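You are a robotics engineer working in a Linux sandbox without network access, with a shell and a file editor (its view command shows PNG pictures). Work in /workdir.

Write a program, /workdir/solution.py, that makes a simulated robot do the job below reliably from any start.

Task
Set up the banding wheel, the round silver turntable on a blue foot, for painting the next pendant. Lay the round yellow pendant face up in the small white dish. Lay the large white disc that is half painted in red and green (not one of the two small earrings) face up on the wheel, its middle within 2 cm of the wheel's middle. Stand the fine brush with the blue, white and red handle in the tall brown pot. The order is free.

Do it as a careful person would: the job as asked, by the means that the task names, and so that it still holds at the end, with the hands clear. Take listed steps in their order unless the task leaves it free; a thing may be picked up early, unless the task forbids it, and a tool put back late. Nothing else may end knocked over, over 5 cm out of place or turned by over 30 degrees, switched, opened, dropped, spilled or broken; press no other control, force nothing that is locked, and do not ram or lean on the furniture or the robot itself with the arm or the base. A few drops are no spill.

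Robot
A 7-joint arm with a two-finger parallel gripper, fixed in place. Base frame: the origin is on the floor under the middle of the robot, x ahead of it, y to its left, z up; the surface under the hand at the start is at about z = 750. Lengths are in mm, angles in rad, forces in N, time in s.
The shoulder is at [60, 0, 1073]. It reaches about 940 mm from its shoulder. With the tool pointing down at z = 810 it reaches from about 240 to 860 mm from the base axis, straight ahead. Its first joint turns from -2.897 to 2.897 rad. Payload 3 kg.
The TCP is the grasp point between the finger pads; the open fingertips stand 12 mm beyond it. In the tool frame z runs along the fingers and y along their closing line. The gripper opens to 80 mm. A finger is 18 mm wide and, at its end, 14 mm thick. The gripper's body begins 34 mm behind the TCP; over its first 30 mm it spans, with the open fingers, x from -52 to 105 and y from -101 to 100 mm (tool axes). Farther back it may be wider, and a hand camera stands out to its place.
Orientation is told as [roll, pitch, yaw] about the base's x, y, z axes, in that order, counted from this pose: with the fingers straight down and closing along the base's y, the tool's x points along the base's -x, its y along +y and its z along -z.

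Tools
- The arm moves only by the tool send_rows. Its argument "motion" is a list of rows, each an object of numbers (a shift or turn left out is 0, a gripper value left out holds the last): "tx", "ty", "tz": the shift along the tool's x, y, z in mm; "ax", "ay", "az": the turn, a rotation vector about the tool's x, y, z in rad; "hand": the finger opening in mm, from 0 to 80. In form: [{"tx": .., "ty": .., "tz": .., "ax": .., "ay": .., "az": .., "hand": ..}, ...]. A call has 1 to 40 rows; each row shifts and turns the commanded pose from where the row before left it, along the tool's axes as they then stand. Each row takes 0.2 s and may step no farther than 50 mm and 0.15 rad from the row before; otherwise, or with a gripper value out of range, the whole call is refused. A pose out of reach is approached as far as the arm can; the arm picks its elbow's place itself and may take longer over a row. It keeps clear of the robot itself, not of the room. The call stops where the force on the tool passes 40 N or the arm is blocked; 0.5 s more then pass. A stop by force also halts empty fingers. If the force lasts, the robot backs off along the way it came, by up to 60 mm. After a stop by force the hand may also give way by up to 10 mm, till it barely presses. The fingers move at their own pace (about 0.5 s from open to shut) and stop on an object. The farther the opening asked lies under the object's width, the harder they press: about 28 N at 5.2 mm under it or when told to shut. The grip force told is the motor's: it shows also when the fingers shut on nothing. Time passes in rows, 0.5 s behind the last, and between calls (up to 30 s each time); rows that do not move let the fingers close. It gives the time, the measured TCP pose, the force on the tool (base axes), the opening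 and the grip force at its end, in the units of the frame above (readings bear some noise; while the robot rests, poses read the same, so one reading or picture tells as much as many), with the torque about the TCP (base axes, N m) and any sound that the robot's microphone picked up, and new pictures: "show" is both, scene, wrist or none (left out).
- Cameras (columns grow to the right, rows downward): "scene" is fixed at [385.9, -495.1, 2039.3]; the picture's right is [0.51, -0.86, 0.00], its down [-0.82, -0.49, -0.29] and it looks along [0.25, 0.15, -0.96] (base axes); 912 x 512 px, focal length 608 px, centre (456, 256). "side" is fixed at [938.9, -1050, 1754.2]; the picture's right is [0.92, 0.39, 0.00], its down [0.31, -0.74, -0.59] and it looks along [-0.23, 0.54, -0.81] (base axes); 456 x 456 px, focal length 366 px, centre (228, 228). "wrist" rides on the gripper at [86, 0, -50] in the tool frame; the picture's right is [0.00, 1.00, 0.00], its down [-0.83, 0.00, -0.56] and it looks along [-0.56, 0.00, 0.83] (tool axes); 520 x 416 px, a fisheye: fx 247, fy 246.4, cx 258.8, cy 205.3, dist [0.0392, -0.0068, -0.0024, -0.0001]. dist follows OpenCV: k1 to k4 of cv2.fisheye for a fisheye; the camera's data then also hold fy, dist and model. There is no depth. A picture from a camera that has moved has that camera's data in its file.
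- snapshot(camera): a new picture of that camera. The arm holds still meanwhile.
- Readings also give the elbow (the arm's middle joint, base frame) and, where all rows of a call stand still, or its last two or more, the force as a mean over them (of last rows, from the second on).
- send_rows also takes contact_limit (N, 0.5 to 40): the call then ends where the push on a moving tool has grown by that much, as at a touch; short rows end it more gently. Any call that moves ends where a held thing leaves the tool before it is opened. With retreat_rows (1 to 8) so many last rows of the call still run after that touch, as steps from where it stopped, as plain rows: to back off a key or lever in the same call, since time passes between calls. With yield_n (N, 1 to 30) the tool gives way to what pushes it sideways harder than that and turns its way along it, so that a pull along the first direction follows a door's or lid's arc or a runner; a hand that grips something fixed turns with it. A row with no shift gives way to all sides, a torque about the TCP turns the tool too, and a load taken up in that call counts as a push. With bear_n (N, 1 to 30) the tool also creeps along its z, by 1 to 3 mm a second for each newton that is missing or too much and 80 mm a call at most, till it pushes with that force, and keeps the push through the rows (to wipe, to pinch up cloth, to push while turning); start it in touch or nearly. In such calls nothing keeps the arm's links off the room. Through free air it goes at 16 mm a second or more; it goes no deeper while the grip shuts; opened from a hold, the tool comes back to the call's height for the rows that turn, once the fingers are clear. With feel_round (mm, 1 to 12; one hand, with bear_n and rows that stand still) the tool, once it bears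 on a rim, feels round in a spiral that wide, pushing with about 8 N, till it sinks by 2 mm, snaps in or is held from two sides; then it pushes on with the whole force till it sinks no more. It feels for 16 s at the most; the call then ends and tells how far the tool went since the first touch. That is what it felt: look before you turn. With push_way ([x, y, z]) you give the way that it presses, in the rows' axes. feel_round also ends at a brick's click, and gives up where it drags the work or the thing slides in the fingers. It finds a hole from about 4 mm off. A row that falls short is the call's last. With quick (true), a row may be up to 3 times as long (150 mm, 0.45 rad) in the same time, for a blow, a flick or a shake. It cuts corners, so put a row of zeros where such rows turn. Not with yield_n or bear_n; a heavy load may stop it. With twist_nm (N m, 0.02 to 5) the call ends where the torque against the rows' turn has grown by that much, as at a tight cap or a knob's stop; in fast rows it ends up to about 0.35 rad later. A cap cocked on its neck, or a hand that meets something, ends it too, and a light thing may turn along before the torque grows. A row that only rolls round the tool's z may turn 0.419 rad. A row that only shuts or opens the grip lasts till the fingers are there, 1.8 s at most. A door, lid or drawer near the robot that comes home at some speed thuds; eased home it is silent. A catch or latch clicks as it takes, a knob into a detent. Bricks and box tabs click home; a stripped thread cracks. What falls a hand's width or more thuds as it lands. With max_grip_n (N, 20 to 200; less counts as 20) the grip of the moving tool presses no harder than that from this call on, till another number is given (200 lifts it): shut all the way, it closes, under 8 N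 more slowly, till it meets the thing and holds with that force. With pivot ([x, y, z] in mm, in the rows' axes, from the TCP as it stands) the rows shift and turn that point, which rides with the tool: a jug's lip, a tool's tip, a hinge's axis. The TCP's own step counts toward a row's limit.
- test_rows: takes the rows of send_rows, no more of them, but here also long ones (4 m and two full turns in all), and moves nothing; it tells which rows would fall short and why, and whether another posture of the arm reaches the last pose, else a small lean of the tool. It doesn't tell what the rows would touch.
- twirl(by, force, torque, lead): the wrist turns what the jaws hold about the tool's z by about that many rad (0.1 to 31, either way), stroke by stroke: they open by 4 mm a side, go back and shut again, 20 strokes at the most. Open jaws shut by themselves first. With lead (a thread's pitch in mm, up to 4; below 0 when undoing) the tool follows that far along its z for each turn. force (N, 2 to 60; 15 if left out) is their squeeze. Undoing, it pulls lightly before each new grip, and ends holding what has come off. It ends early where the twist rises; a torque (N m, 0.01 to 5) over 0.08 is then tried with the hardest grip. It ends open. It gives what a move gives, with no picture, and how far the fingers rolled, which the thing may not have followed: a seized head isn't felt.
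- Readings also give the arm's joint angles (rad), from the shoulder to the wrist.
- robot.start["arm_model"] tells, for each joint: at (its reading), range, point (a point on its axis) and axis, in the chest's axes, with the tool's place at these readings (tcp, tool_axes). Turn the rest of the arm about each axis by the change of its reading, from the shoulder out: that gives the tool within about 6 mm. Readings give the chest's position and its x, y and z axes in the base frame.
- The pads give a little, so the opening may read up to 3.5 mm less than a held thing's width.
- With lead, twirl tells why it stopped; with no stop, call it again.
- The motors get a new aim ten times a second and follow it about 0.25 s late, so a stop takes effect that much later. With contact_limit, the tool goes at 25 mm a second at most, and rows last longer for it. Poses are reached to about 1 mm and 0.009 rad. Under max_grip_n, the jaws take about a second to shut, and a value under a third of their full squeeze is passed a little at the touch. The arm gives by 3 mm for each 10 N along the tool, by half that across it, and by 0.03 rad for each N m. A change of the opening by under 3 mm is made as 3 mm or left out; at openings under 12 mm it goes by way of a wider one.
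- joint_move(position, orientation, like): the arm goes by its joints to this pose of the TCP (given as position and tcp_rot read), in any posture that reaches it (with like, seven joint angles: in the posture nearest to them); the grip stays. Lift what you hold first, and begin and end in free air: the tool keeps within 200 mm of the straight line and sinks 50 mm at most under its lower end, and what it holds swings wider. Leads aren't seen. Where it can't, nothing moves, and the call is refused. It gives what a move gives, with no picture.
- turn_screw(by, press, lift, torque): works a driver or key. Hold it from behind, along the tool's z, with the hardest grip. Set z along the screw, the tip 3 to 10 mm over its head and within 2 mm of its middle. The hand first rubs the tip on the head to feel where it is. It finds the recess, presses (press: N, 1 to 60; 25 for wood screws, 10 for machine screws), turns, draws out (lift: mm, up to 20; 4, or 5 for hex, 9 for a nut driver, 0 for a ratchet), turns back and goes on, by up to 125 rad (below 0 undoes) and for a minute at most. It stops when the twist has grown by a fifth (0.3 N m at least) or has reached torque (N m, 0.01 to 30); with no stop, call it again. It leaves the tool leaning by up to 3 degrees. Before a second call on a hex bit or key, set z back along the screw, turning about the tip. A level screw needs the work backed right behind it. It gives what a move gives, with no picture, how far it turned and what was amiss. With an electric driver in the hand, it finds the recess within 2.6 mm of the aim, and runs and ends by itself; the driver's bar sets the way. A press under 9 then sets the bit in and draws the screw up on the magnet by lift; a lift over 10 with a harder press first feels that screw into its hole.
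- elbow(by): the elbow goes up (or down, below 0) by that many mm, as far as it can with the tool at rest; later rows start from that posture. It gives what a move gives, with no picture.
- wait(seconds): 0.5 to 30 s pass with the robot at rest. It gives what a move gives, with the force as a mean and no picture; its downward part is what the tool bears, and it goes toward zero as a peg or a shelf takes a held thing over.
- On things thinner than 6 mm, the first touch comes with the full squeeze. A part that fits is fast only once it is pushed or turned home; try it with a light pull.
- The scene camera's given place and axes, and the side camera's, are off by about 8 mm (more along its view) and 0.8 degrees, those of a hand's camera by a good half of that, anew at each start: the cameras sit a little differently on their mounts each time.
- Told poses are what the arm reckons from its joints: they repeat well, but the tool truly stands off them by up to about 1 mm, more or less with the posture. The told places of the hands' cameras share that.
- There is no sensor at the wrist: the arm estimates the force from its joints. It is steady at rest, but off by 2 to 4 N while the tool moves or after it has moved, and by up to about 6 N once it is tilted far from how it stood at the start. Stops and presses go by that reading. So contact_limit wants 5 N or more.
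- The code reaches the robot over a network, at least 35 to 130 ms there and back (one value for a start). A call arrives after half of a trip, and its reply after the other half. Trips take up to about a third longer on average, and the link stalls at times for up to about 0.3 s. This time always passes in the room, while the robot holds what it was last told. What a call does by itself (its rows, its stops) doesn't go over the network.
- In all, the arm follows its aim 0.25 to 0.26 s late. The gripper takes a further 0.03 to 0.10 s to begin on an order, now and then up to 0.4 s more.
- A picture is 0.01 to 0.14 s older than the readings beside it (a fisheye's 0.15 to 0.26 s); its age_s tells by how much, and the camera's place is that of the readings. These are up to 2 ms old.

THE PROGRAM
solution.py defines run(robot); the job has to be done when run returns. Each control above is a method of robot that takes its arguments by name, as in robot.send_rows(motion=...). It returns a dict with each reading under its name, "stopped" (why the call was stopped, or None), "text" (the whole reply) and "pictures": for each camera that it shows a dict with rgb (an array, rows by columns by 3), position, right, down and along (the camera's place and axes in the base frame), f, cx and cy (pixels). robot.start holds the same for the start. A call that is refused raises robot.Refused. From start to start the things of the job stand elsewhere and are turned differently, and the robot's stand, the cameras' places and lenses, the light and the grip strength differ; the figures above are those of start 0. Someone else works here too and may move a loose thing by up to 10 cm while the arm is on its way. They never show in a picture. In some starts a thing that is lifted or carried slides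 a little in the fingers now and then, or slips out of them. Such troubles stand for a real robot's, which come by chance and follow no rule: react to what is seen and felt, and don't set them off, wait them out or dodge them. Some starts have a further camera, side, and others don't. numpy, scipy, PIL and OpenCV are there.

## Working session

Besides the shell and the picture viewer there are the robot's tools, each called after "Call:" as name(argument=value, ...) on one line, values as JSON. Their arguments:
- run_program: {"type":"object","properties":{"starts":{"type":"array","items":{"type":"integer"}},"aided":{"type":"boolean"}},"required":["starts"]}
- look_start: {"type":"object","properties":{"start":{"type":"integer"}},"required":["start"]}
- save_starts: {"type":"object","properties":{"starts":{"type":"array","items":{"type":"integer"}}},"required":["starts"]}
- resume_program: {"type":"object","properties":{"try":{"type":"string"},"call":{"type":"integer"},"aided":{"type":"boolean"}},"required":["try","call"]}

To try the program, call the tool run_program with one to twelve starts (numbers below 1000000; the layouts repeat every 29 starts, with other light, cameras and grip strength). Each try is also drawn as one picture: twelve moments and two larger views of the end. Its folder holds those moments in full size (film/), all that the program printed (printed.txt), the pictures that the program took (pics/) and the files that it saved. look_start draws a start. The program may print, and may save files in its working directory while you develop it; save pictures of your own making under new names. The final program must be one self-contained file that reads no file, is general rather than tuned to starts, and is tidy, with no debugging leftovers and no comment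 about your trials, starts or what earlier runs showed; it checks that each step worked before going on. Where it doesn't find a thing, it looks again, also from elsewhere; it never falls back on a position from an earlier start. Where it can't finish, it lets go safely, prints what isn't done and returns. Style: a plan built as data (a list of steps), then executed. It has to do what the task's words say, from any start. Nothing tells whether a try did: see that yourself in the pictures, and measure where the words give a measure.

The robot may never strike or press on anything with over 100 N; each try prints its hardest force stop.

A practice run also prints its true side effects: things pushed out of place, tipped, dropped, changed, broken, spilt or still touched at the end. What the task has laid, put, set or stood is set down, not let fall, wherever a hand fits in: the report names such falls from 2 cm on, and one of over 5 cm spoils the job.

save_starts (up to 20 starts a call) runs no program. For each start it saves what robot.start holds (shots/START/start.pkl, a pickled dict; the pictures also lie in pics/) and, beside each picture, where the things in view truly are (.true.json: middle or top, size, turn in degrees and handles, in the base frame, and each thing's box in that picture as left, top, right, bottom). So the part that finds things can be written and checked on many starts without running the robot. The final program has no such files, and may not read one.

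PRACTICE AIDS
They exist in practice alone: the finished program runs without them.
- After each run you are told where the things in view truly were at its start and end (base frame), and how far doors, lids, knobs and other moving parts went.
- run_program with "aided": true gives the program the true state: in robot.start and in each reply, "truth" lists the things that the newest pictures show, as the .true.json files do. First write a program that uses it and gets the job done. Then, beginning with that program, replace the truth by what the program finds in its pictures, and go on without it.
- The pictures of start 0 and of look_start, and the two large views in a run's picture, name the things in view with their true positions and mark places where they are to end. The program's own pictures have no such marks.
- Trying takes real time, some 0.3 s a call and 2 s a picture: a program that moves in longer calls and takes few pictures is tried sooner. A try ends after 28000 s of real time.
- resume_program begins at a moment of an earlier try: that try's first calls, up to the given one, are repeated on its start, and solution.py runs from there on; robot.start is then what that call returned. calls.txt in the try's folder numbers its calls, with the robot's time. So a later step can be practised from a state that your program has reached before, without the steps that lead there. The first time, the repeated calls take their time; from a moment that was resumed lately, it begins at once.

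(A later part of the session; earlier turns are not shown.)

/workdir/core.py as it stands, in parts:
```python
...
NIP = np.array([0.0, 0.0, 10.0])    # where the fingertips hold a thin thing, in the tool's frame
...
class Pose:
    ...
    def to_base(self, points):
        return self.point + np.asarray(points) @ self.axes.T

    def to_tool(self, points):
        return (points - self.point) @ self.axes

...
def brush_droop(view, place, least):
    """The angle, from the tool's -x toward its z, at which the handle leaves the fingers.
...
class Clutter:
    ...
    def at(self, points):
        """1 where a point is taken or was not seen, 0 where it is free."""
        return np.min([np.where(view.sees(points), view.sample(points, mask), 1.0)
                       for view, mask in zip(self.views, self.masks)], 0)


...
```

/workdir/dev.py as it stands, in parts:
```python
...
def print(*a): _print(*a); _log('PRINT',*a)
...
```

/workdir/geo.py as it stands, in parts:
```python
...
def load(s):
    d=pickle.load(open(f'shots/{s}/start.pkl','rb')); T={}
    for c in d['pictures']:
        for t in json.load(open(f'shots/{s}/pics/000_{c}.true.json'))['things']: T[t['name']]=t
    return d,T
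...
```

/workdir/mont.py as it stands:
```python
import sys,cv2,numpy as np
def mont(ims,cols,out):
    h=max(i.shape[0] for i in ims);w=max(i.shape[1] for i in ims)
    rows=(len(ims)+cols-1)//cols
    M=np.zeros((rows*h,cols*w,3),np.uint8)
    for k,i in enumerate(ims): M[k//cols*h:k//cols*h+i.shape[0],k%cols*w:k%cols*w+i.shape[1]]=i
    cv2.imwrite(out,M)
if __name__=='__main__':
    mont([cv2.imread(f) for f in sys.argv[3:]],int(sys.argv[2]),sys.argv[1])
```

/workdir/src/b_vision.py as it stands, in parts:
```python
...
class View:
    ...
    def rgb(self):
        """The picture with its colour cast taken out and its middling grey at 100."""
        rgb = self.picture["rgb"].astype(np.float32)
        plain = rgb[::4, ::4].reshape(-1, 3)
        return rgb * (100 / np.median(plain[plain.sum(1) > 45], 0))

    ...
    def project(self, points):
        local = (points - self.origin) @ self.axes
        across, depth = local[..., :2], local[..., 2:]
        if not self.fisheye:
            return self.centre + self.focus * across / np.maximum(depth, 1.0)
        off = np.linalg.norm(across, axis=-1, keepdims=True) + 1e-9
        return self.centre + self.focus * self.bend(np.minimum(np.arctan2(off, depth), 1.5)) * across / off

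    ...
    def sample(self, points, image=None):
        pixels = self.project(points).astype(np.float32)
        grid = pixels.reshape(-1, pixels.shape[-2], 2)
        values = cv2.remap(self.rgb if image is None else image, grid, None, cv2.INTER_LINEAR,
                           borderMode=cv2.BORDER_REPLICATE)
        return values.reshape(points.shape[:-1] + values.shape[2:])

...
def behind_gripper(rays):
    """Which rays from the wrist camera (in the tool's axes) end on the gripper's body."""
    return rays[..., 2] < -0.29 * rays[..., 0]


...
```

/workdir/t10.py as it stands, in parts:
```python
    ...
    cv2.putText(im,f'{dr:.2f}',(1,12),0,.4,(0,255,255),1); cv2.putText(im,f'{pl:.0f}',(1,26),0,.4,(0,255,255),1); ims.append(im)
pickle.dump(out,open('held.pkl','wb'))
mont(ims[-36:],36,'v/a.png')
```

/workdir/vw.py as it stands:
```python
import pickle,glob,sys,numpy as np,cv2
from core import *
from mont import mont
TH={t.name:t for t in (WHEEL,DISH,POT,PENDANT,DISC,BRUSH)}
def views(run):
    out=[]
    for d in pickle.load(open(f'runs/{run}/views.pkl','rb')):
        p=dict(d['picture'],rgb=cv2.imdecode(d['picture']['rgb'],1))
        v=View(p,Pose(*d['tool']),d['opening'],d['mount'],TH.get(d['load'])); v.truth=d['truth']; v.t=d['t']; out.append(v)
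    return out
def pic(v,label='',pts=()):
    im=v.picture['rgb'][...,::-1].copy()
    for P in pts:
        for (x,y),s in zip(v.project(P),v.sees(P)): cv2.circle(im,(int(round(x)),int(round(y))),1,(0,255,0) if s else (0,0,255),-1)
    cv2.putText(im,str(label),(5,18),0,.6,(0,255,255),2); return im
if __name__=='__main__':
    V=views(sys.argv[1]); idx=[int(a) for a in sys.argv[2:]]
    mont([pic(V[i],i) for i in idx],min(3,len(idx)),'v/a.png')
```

View /workdir/v/a.png

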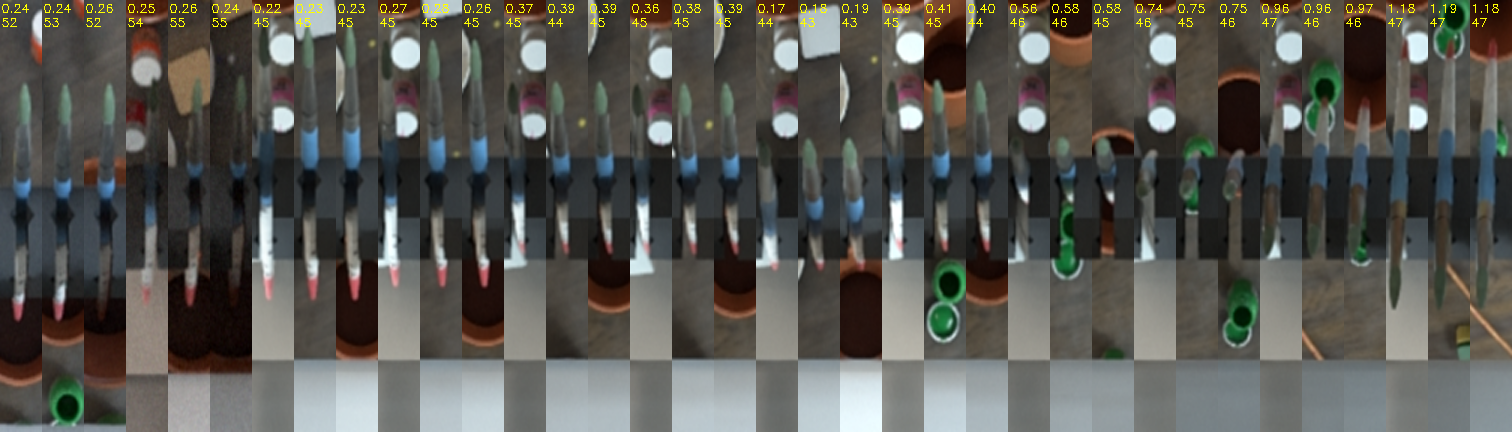

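View /workdir/v/b.png

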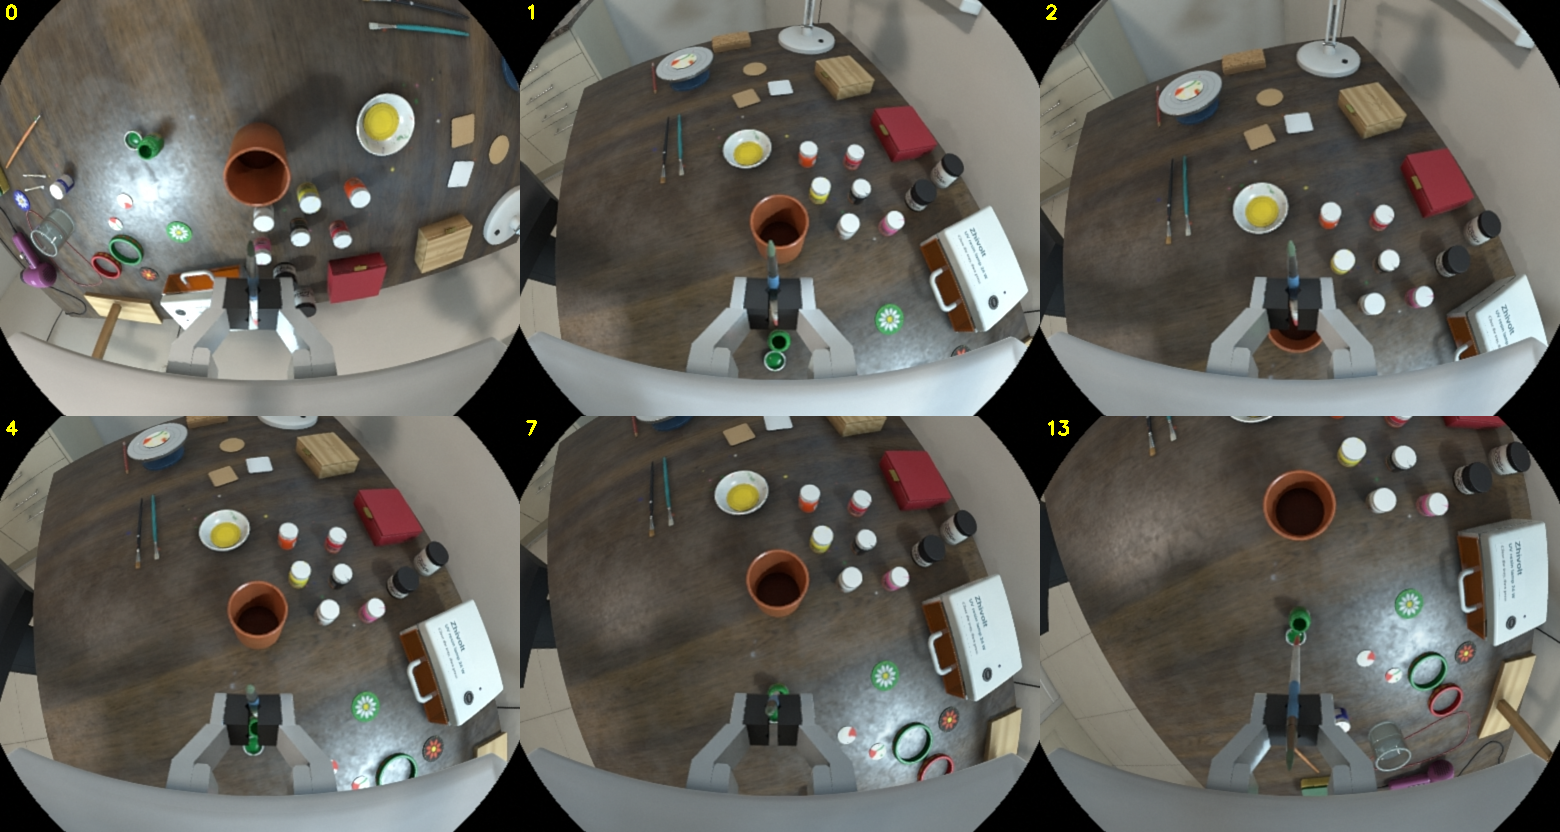

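```bash
cd /workdir && cat > t11.py <<'E'
from vw import *
D=pickle.load(open('held.pkl','rb'))
D=[d for d in D if not (d[0].startswith('019') and d[1]>=12)]
def pink(rgb): return (rgb @ [0.5,-1.0,0.5])/(rgb.max(-1)+25)
def negpink(rgb): return -pink(rgb)
def est(view,place,least,bands,bias=0.07,cap=0.2,wcap=4.0,side=4.5,pr=0.005):
    droops, helds = np.arange(least, 1.5, 0.017), place + np.arange(-21, 22, 3.0)
    places = np.arange(-95, 95.1, 2.5)
    to_bristles = np.stack([np.cos(droops), 0 * droops, -np.sin(droops)], -1)
    axis = NIP + to_bristles[:, None, None] * (places - helds[:, None])[..., None]
    pixels = view.project(view.tool.to_base(axis))
    weight = np.minimum(np.linalg.norm(np.gradient(pixels, axis=2), axis=-1), wcap)
    weight *= ~behind_gripper(axis - view.tool.to_tool(view.origin))
    best=-np.inf
    for aside in (-1.0,0.0,1.0):
        middle, left, right = (view.sample(view.tool.to_base(axis + [0, aside + y, 0])) for y in (0, -side, side))
        ev=np.zeros(axis.shape[:-1])
        for colour,first,last,w,b in bands:
            m=(places>=first)&(places<last)
            ridge=colour(middle)-np.maximum(colour(left),colour(right))
            ev=np.where(m,w*(np.clip(ridge/b,0,cap/0.07)-1),ev)
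        best=np.maximum(best,((ev*weight).sum(2)*0.07-pr*(helds-place)**2).max(1))
    return droops[best.argmax()],best
def rep(name,f):
    e=np.array([f(v)-dr for r,i,dr,pl,v in D])
    print(name,'rms',np.round(np.sqrt(np.mean(e**2)),3),'mean',np.round(np.median(e),3),'bad',[(D[k][0][4:],D[k][1],round(float(D[k][2]),2),round(float(e[k]),2)) for k in np.where(np.abs(e)>0.07)[0]])
if __name__=='__main__':
    rep('old',lambda v:brush_droop(v,52,0.2))
    for name,b in dict(
      a=[(pink,-95,-47,4,.05),(light,-47,32,1,.07),(blue,32,67,1,.07),(negpink,84,96,1,.03)],
      b=[(pink,-95,-47,2,.05),(light,-47,32,1,.07),(blue,32,67,1,.07),(negpink,84,96,2,.03)],
      c=[(pink,-95,-47,3,.04),(light,-47,32,1,.05),(blue,32,67,1,.07),(negpink,84,96,2,.02)],
      d=[(pink,-95,-47,3,.04),(light,-47,32,1,.05),(blue,32,67,1,.07)],
      ).items(): rep(name,lambda v:est(v,52,0.2,b)[0])
E
python3 t11.py
```

```text
old rms 0.147 mean -0.024 bad [('start7', 32, 0.26, 0.07), ('start7', 33, 0.28, -0.08), ('start7', 34, 0.27, 0.08), ('start7', 43, 1.12, -0.85), ('start7', 45, 1.13, -0.88), ('start7', 47, 1.13, -0.13), ('start7', 66, 0.25, 0.1), ('start7', 68, 0.24, 0.08), ('start7', 69, 0.24, 0.1), ('start7', 70, 0.26, 0.08), ('start5', 3, 0.56, -0.24), ('start5', 4, 0.58, 0.24), ('start5', 5, 0.58, -0.09), ('start5', 6, 0.74, -0.34), ('start5', 13, 1.19, -0.08)]
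a rms 0.043 mean -0.024 bad [('start7', 33, 0.28, -0.08), ('start7', 34, 0.27, -0.07), ('start7', 36, 0.27, -0.07), ('start7', 43, 1.12, -0.11), ('start7', 47, 1.13, -0.11), ('start7', 70, 0.26, 0.11), ('start5', 6, 0.74, -0.12), ('start5', 8, 0.75, 0.09), ('start5', 13, 1.19, -0.08)]
b rms 0.095 mean -0.022 bad [('start7', 33, 0.28, -0.08), ('start7', 34, 0.27, -0.07), ('start7', 36, 0.27, -0.07), ('start7', 70, 0.26, 0.08), ('start5', 0, 0.22, 0.19), ('start5', 4, 0.58, 0.24), ('start5', 6, 0.74, -0.12), ('start5', 7, 0.75, -0.26), ('start5', 8, 0.75, 0.09), ('start5', 10, 0.96, -0.59), ('start5', 12, 1.18, -0.41), ('start5', 13, 1.19, -0.08)]
c rms 0.06 mean -0.024 bad [('start7', 33, 0.28, -0.08), ('start7', 34, 0.27, -0.07), ('start7', 36, 0.27, -0.07), ('start5', 0, 0.22, 0.19), ('start5', 4, 0.58, 0.27), ('start5', 6, 0.74, -0.12), ('start5', 7, 0.75, -0.28), ('start5', 8, 0.75, 0.09), ('start5', 13, 1.19, -0.08)]
d rms 0.154 mean -0.021 bad [('start5', 28, 0.23, 1.06), ('start7', 33, 0.28, -0.08), ('start7', 34, 0.27, -0.07), ('start7', 36, 0.27, -0.07), ('start7', 70, 0.26, 0.81), ('start5', 4, 0.58, 0.13), ('start5', 8, 0.75, -0.45), ('start5', 13, 1.19, -0.08)]
```

```bash
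cd /workdir && cat > t12.py <<'E'
from t11 import *
A=[(pink,-95,-47,4,.05),(light,-47,32,1,.07),(blue,32,67,1,.07),(negpink,84,96,1,.03)]
rep('a side4',lambda v:est(v,52,0.2,A,side=4)[0])
rep('a pr',lambda v:est(v,49,0.2,A,pr=0.01)[0])
rep('a wcap3',lambda v:est(v,52,0.2,A,wcap=3)[0])
rep('a cap.15',lambda v:est(v,52,0.2,A,cap=.15)[0])
for name,b in dict(
      e=[(pink,-95,-47,4,.035),(light,-47,32,1,.07),(blue,32,67,1,.07),(negpink,84,96,1,.035)],
      f=[(pink,-95,-47,6,.05),(light,-47,32,1,.05),(blue,32,67,1,.05),(negpink,84,96,1,.05)],
      g=[(pink,-95,-47,4,.05),(light,-47,32,1,.05),(blue,32,67,1,.05),(green,84,96,1,.05)],
      h=[(pink,-95,-47,4,.04),(light,-47,32,1,.04),(blue,32,67,1,.04),(negpink,84,96,1,.04)],
      ).items(): rep(name,lambda v:est(v,52,0.2,b)[0])
E
python3 t12.py
```

```text
a side4 rms 0.097 mean -0.024 bad [('start7', 33, 0.28, -0.08), ('start7', 34, 0.27, -0.07), ('start7', 36, 0.27, -0.07), ('start7', 43, 1.12, -0.12), ('start7', 47, 1.13, -0.11), ('start7', 70, 0.26, 0.11), ('start5', 0, 0.22, 0.19), ('start5', 3, 0.27, 0.36), ('start5', 9, 0.36, 0.26), ('start5', 6, 0.74, -0.12), ('start5', 8, 0.75, 0.09), ('start5', 9, 0.96, -0.34), ('start5', 12, 1.18, -0.56), ('start5', 13, 1.19, -0.08)]
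a pr rms 0.041 mean -0.022 bad [('start7', 33, 0.28, -0.08), ('start7', 34, 0.27, -0.07), ('start7', 36, 0.27, -0.07), ('start7', 70, 0.26, 0.08), ('start5', 4, 0.58, -0.07), ('start5', 6, 0.74, -0.12), ('start5', 8, 0.75, -0.15)]
a wcap3 rms 0.052 mean -0.026 bad [('start7', 33, 0.28, -0.08), ('start7', 34, 0.27, -0.07), ('start7', 36, 0.27, -0.07), ('start7', 43, 1.12, -0.12), ('start7', 47, 1.13, -0.11), ('start7', 70, 0.26, 0.27), ('start5', 6, 0.74, -0.12), ('start5', 8, 0.75, -0.15), ('start5', 13, 1.19, -0.08)]
a cap.15 rms 0.077 mean -0.021 bad [('start26', 30, 0.24, 0.35), ('start7', 33, 0.28, -0.08), ('start7', 34, 0.27, -0.07), ('start7', 36, 0.27, -0.07), ('start7', 70, 0.26, 0.27), ('start5', 0, 0.22, 0.41), ('start5', 4, 0.58, 0.13), ('start5', 6, 0.74, -0.12), ('start5', 8, 0.75, -0.15), ('start5', 13, 1.19, -0.08)]
e rms 0.043 mean -0.022 bad [('start7', 33, 0.28, -0.08), ('start7', 34, 0.27, -0.07), ('start7', 36, 0.27, -0.07), ('start5', 4, 0.58, 0.18), ('start5', 6, 0.74, -0.12), ('start5', 8, 0.75, 0.09), ('start5', 13, 1.19, -0.08)]
f rms 0.056 mean -0.024 bad [('start7', 33, 0.28, -0.08), ('start7', 34, 0.27, -0.07), ('start7', 36, 0.27, -0.07), ('start7', 43, 1.12, -0.12), ('start7', 45, 1.13, -0.1), ('start7', 47, 1.13, -0.11), ('start7', 70, 0.26, 0.27), ('start5', 4, 0.58, 0.18), ('start5', 6, 0.74, -0.12), ('start5', 8, 0.75, -0.15), ('start5', 13, 1.19, -0.08)]
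g rms 0.148 mean -0.021 bad [('start5', 28, 0.23, 1.06), ('start7', 33, 0.28, -0.08), ('start7', 34, 0.27, -0.07), ('start7', 36, 0.27, -0.07), ('start7', 47, 1.13, -0.11), ('start7', 70, 0.26, 0.79), ('start5', 4, 0.58, 0.18), ('start5', 6, 0.74, -0.12), ('start5', 8, 0.75, -0.15), ('start5', 13, 1.19, -0.08)]
h rms 0.044 mean -0.024 bad [('start7', 33, 0.28, -0.08), ('start7', 34, 0.27, -0.07), ('start7', 36, 0.27, -0.07), ('start5', 4, 0.58, 0.18), ('start5', 6, 0.74, -0.12), ('start5', 8, 0.75, 0.09), ('start5', 13, 1.19, -0.08)]
```

```bash
cd /workdir && cat > t12.py <<'E'
from t11 import *
H=[(pink,-95,-47,4,.04),(light,-47,32,1,.04),(blue,32,67,1,.04),(negpink,84,96,1,.04)]
dro=np.arange(0.1,1.5,0.017)
for r,i,dr,pl,v in D:
    e,s=est(v,50,0.1,H,pr=0.01)
    near=np.abs(dro-dr)<0.1
    far=np.abs(dro-dr)>0.15
    print(r[4:],i,f'{dr:.2f} est {e:.2f} tilt {v.tool.tilt:.1f} z {v.tool.point[2]:.0f} near {s[near].max():.1f} far {s[far].max():.1f}@{dro[far][s[far].argmax()]:.2f} at.22 {s[7]:.1f}')
E
python3 t12.py
```

```text
start0 29 0.23 est 0.18 tilt 0.0 z 952 near 15.5 far 2.8@0.39 at.22 11.5
start0 30 0.23 est 0.18 tilt 1.3 z 1023 near 9.8 far 0.5@1.19 at.22 6.2
start0 31 0.22 est 0.18 tilt 1.3 z 900 near 6.0 far 2.2@1.22 at.22 4.6
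start12 21 0.24 est 0.18 tilt 0.0 z 954 near 14.9 far -0.1@0.39 at.22 10.8
start12 22 0.24 est 0.18 tilt 0.0 z 954 near 13.2 far -0.4@0.66 at.22 9.6
start12 23 0.22 est 0.18 tilt 1.3 z 1028 near 7.2 far -0.1@0.37 at.22 5.0
start12 24 0.20 est 0.13 tilt 1.3 z 905 near 5.1 far -1.1@0.64 at.22 1.4
start17 26 0.21 est 0.18 tilt -0.0 z 953 near 14.9 far 2.8@0.37 at.22 10.8
start17 27 0.20 est 0.18 tilt 1.2 z 1027 near 11.4 far -0.0@0.73 at.22 5.9
start17 28 0.21 est 0.18 tilt 1.2 z 905 near 5.7 far 0.1@0.76 at.22 4.2
start26 25 0.25 est 0.18 tilt -0.0 z 951 near 13.3 far 1.5@0.41 at.22 11.6
start26 30 0.24 est 0.18 tilt -0.0 z 952 near 13.7 far 2.3@0.39 at.22 11.8
start26 35 0.23 est 0.18 tilt -0.0 z 952 near 13.7 far 1.7@0.39 at.22 10.7
start26 40 0.25 est 0.18 tilt 0.0 z 951 near 13.5 far 7.5@0.10 at.22 11.5
start26 45 1.31 est 1.32 tilt 0.0 z 951 near 16.3 far 6.7@1.46 at.22 -2.1
start26 51 0.23 est 0.18 tilt -0.0 z 951 near 13.2 far 2.2@0.39 at.22 12.0
start1 31 0.23 est 0.18 tilt 0.0 z 1027 near 16.0 far 3.5@0.39 at.22 13.5
start1 32 0.22 est 0.18 tilt 1.2 z 1029 near 11.9 far -0.2@0.61 at.22 7.9
start1 33 0.22 est 0.18 tilt 1.2 z 903 near 9.5 far 1.2@1.44 at.22 5.7
start2 84 0.23 est 0.20 tilt -0.0 z 1027 near 11.1 far 1.2@0.39 at.22 9.6
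start2 85 0.22 est 0.17 tilt 1.2 z 1029 near 7.6 far -0.1@0.83 at.22 3.1
start2 86 0.23 est 0.18 tilt 1.2 z 904 near 4.4 far -0.1@0.58 at.22 3.5
start26 29 0.24 est 0.18 tilt -0.0 z 1022 near 11.9 far 2.3@0.46 at.22 9.5
start26 30 0.24 est 0.10 tilt 1.2 z 1024 near 2.5 far -1.6@0.59 at.22 0.1
start26 31 0.24 est 0.18 tilt 1.2 z 900 near 5.9 far -1.5@0.59 at.22 3.4
start3 25 0.22 est 0.18 tilt -0.0 z 1021 near 15.4 far 4.3@0.37 at.22 13.4
start3 26 0.22 est 0.18 tilt 1.2 z 1024 near 14.2 far 3.4@1.32 at.22 10.5
start3 27 0.21 est 0.18 tilt 1.2 z 899 near 7.5 far 2.2@1.32 at.22 6.5
start4 21 0.22 est 0.18 tilt -0.0 z 1027 near 14.7 far 3.6@0.37 at.22 13.1
start4 22 0.22 est 0.18 tilt 1.2 z 1028 near 10.4 far -0.1@0.64 at.22 6.3
start4 23 0.21 est 0.17 tilt 1.2 z 904 near 5.0 far -0.1@0.64 at.22 3.0
start5 25 0.23 est 0.18 tilt 0.0 z 1022 near 13.4 far 2.3@0.39 at.22 10.9
start5 26 0.21 est 0.18 tilt -0.0 z 1022 near 15.0 far 2.7@0.37 at.22 11.9
start5 27 0.23 est 0.18 tilt 1.2 z 1024 near 10.2 far 0.5@0.83 at.22 6.0
start5 28 0.23 est 0.12 tilt 1.2 z 897 near 3.8 far 0.5@1.29 at.22 2.6
start7 25 0.21 est 0.18 tilt 0.0 z 1021 near 13.2 far 2.6@0.37 at.22 10.0
start7 31 0.23 est 0.18 tilt -0.0 z 1021 near 12.8 far 2.3@0.39 at.22 10.8
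start7 32 0.26 est 0.18 tilt 1.2 z 1024 near 8.8 far 3.6@0.10 at.22 4.6
start7 33 0.28 est 0.15 tilt 1.1 z 1025 near 7.0 far 5.8@0.12 at.22 4.1
start7 34 0.27 est 0.17 tilt 1.2 z 1024 near 8.3 far 4.6@0.12 at.22 4.2
start7 35 0.26 est 0.18 tilt 1.1 z 1025 near 8.5 far 4.7@0.10 at.22 5.6
start7 36 0.27 est 0.18 tilt 1.2 z 1024 near 8.6 far 3.8@0.12 at.22 4.1
start7 37 0.27 est 0.17 tilt 1.1 z 1025 near 6.9 far 5.4@0.12 at.22 3.9
start7 42 1.09 est 1.15 tilt 0.0 z 1022 near 17.7 far 7.3@1.26 at.22 -2.2
start7 43 1.12 est 1.17 tilt 0.3 z 1030 near 14.8 far 9.4@0.97 at.22 4.0
start7 44 1.13 est 1.15 tilt 1.1 z 1025 near 20.3 far 12.2@1.29 at.22 0.6
start7 45 1.13 est 1.15 tilt 0.3 z 1030 near 15.2 far 8.3@0.97 at.22 4.1
start7 46 1.13 est 1.14 tilt 1.2 z 1025 near 20.4 far 12.2@1.29 at.22 0.8
start7 47 1.13 est 1.15 tilt 0.3 z 1030 near 15.9 far 11.8@0.97 at.22 4.3
start7 48 1.13 est 1.17 tilt 0.4 z 1029 near 11.0 far 8.4@1.29 at.22 3.2
start7 53 0.22 est 0.18 tilt -0.0 z 1023 near 12.2 far 2.4@0.37 at.22 9.3
start7 59 0.18 est 0.20 tilt 0.0 z 1022 near 11.5 far 4.8@0.34 at.22 9.5
start7 65 0.23 est 0.18 tilt -0.0 z 1022 near 13.2 far 2.4@0.39 at.22 9.9
start7 66 0.25 est 0.17 tilt 1.2 z 1023 near 9.5 far 4.4@0.10 at.22 4.6
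start7 67 0.26 est 0.17 tilt 1.1 z 1026 near 7.3 far 4.8@0.10 at.22 4.3
start7 68 0.24 est 0.18 tilt 1.2 z 1023 near 9.3 far 0.6@0.64 at.22 3.9
start7 69 0.24 est 0.17 tilt 1.1 z 1025 near 7.4 far 0.5@0.66 at.22 4.0
start7 70 0.26 est 0.17 tilt 1.1 z 902 near 2.5 far 1.1@0.10 at.22 0.9
start8 33 0.25 est 0.22 tilt -0.0 z 1027 near 12.9 far 3.5@0.41 at.22 12.9
start8 34 0.26 est 0.20 tilt 1.2 z 1029 near 10.1 far 3.2@0.10 at.22 8.4
start8 35 0.24 est 0.15 tilt 1.2 z 907 near 5.9 far -0.1@0.61 at.22 4.3
start5 0 0.22 est 0.17 tilt 0.0 z 1024 near 3.5 far 0.2@0.37 at.22 1.2
start5 1 0.23 est 0.24 tilt 1.2 z 1023 near 10.9 far -0.1@0.61 at.22 10.6
start5 2 0.23 est 0.20 tilt 1.2 z 1021 near 8.8 far 0.6@0.93 at.22 7.7
start5 3 0.27 est 0.25 tilt 0.0 z 1018 near 6.0 far 0.1@0.10 at.22 4.9
start5 4 0.28 est 0.27 tilt 1.2 z 1022 near 10.8 far 1.7@0.12 at.22 6.8
start5 5 0.26 est 0.25 tilt 1.2 z 1022 near 8.6 far 2.1@0.10 at.22 6.2
start5 6 0.37 est 0.39 tilt 0.0 z 1015 near 5.2 far 2.0@0.92 at.22 -0.6
start5 7 0.39 est 0.39 tilt 1.1 z 1023 near 6.9 far -0.1@0.61 at.22 -0.7
start5 8 0.39 est 0.37 tilt 1.0 z 1022 near 6.4 far 0.3@0.24 at.22 -0.3
start5 9 0.36 est 0.37 tilt 0.0 z 1013 near 4.5 far 1.2@0.88 at.22 -1.2
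start5 10 0.38 est 0.39 tilt 1.1 z 1022 near 7.5 far -0.1@0.61 at.22 -0.4
start5 11 0.39 est 0.37 tilt 1.1 z 1022 near 6.1 far -0.1@0.24 at.22 -0.3
start5 0 0.39 est 0.39 tilt -0.0 z 1021 near 4.2 far 0.6@0.95 at.22 -0.8
start5 1 0.41 est 0.39 tilt 1.0 z 1022 near 7.6 far 2.0@0.88 at.22 -0.4
start5 2 0.40 est 0.39 tilt 1.0 z 1022 near 7.0 far 1.0@0.24 at.22 0.7
start5 3 0.56 est 0.54 tilt 0.0 z 1020 near 1.4 far 0.1@0.41 at.22 -2.9
start5 4 0.58 est 0.76 tilt 0.9 z 1022 near 0.9 far 1.5@0.76 at.22 -2.7
start5 5 0.58 est 0.61 tilt 0.9 z 1022 near -0.0 far -1.3@0.75 at.22 -2.8
start5 6 0.74 est 0.63 tilt 0.0 z 1022 near -0.2 far -0.3@0.58 at.22 -4.7
start5 7 0.75 est 0.75 tilt 0.7 z 1022 near 2.7 far 1.4@0.42 at.22 -1.1
start5 8 0.75 est 0.59 tilt 0.7 z 1023 near -0.6 far 0.0@0.59 at.22 -2.5
start5 9 0.96 est 0.93 tilt -0.0 z 1023 near 2.6 far 0.0@0.61 at.22 -0.9
start5 10 0.96 est 0.95 tilt 0.5 z 1023 near 4.8 far 4.1@0.35 at.22 2.1
start5 11 0.97 est 0.95 tilt 0.5 z 1023 near 5.0 far 2.3@0.81 at.22 -1.6
start5 12 1.18 est 1.14 tilt -0.0 z 1022 near 4.5 far 0.4@0.73 at.22 -0.9
start5 13 1.19 est 1.12 tilt 0.2 z 1023 near 12.2 far 4.9@0.18 at.22 4.9
start5 14 1.18 est 1.14 tilt 0.2 z 1023 near 9.8 far 3.3@1.02 at.22 0.8
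```

```bash
cd /workdir && grep -A8 "CHOOSE the white dish" runs/013_start3/log.txt | cut -c1-130; sed -n 18,30p runs/013_start3/calls.txt | tr '\n' ';'; cat > solution.py <<'E'
def run(robot):
    robot.send_rows(motion=[{"hand":80}])
    robot.send_rows(motion=[{"tz":-20}]*3)
E
```

```text
CHOOSE the white dish cost 0.0 rank 0 [658. 388. 788.] [34.  0.] stretch 630 
  t 45.7 24  [658.3 387.1 877. ] [35.  0.] w 54.6 28.4 F [0.0, 0.7, -1.0]  
 spot white dish (array([660. , 389.8, 776. ]), 0.78)
LOOK 7
 spot white dish (array([660. , 389.8, 776. ]), 0.78)
  t 52.5 28 guard [659.5 390.9 788. ] [34.  0.] w 54.6 29.2 F [0.1, 1.6, -0.9] stopped in row 27: touch  
 spot white dish (array([660.2, 390.7, 776. ]), 0.6)
LOOK 8
 rim_is_there 1.0
18 38.6 s send_rows;19 40.2 s send_rows;20 40.3 s test_rows;21 45.7 s send_rows;22 46.5 s send_rows;23 52.5 s send_rows;24 53.2 s send_rows;25 54.3 s send_rows;26 56.9 s send_rows;27 57.8 s send_rows;28 59.8 s send_rows;29 60.6 s send_rows;30 64.1 s send_rows;
```

Call:
resume_program(try="runs/013_start3", call=22, aided=true)

```text
start 3: the program ran to its end; ended at 49 s after 2 calls; force stops 0; side effects: ring pendant was dropped, not set down; picture: runs/021_start3/film.png
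truly, at the start (base frame, mm): yellow pendant middle [317.0, 588.0, 805.0], turned 42.0 degrees; mixing dish middle [660.0, 391.0, 763.0], turned 2.0 degrees; half-painted pendant middle [780.0, 51.0, 751.0], turned 123.0 degrees; banding wheel top top [332.0, 629.0, 804.0], turned -45.0 degrees; fine paint brush middle [817.0, 153.0, 753.0], turned 162.0 degrees; brush pot middle [638.0, 195.0, 797.0], turned -80.0 degrees; bangle stand middle [1282.0, 236.0, 865.0], turned -45.0 degrees; banding wheel middle [332.0, 629.0, 798.0], turned to -0.0 degrees (shut 0.0, open 360.0); pencil middle [219.0, 601.0, 754.0], turned -41.0 degrees
truly, at the end (base frame, mm): yellow pendant middle [660.0, 391.0, 755.0], turned -50.0 degrees; mixing dish middle [660.0, 391.0, 763.0], turned 2.0 degrees; half-painted pendant middle [780.0, 51.0, 751.0], turned 123.0 degrees; banding wheel top top [332.0, 630.0, 804.0], turned -41.0 degrees; fine paint brush middle [817.0, 153.0, 753.0], turned 162.0 degrees; brush pot middle [638.0, 195.0, 797.0], turned -80.0 degrees; bangle stand middle [1282.0, 236.0, 865.0], turned -45.0 degrees; yellow paint jar lid middle [761.0, 448.0, 785.0], turned -23.0 degrees; orange paint jar lid middle [715.0, 507.0, 785.0], turned -79.0 degrees; yellow paint jar middle [761.0, 448.0, 768.0], turned -23.0 degrees; orange paint jar middle [715.0, 507.0, 768.0], turned -79.0 degrees; white paint jar lid middle [825.0, 408.0, 785.0], turned -53.0 degrees; black paint jar lid middle [823.0, 476.0, 785.0], turned -70.0 degrees; white paint jar middle [825.0, 408.0, 768.0], turned -53.0 degrees; red paint jar lid middle [792.0, 541.0, 785.0], turned -4.0 degrees; black paint jar middle [823.0, 476.0, 768.0], turned -70.0 degrees
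truly, parts that move: banding wheel turns from 0 (shut) to 360 (open) degrees: -0 at the start, -0 to 3.6 on the way, 3.6 at the end
```

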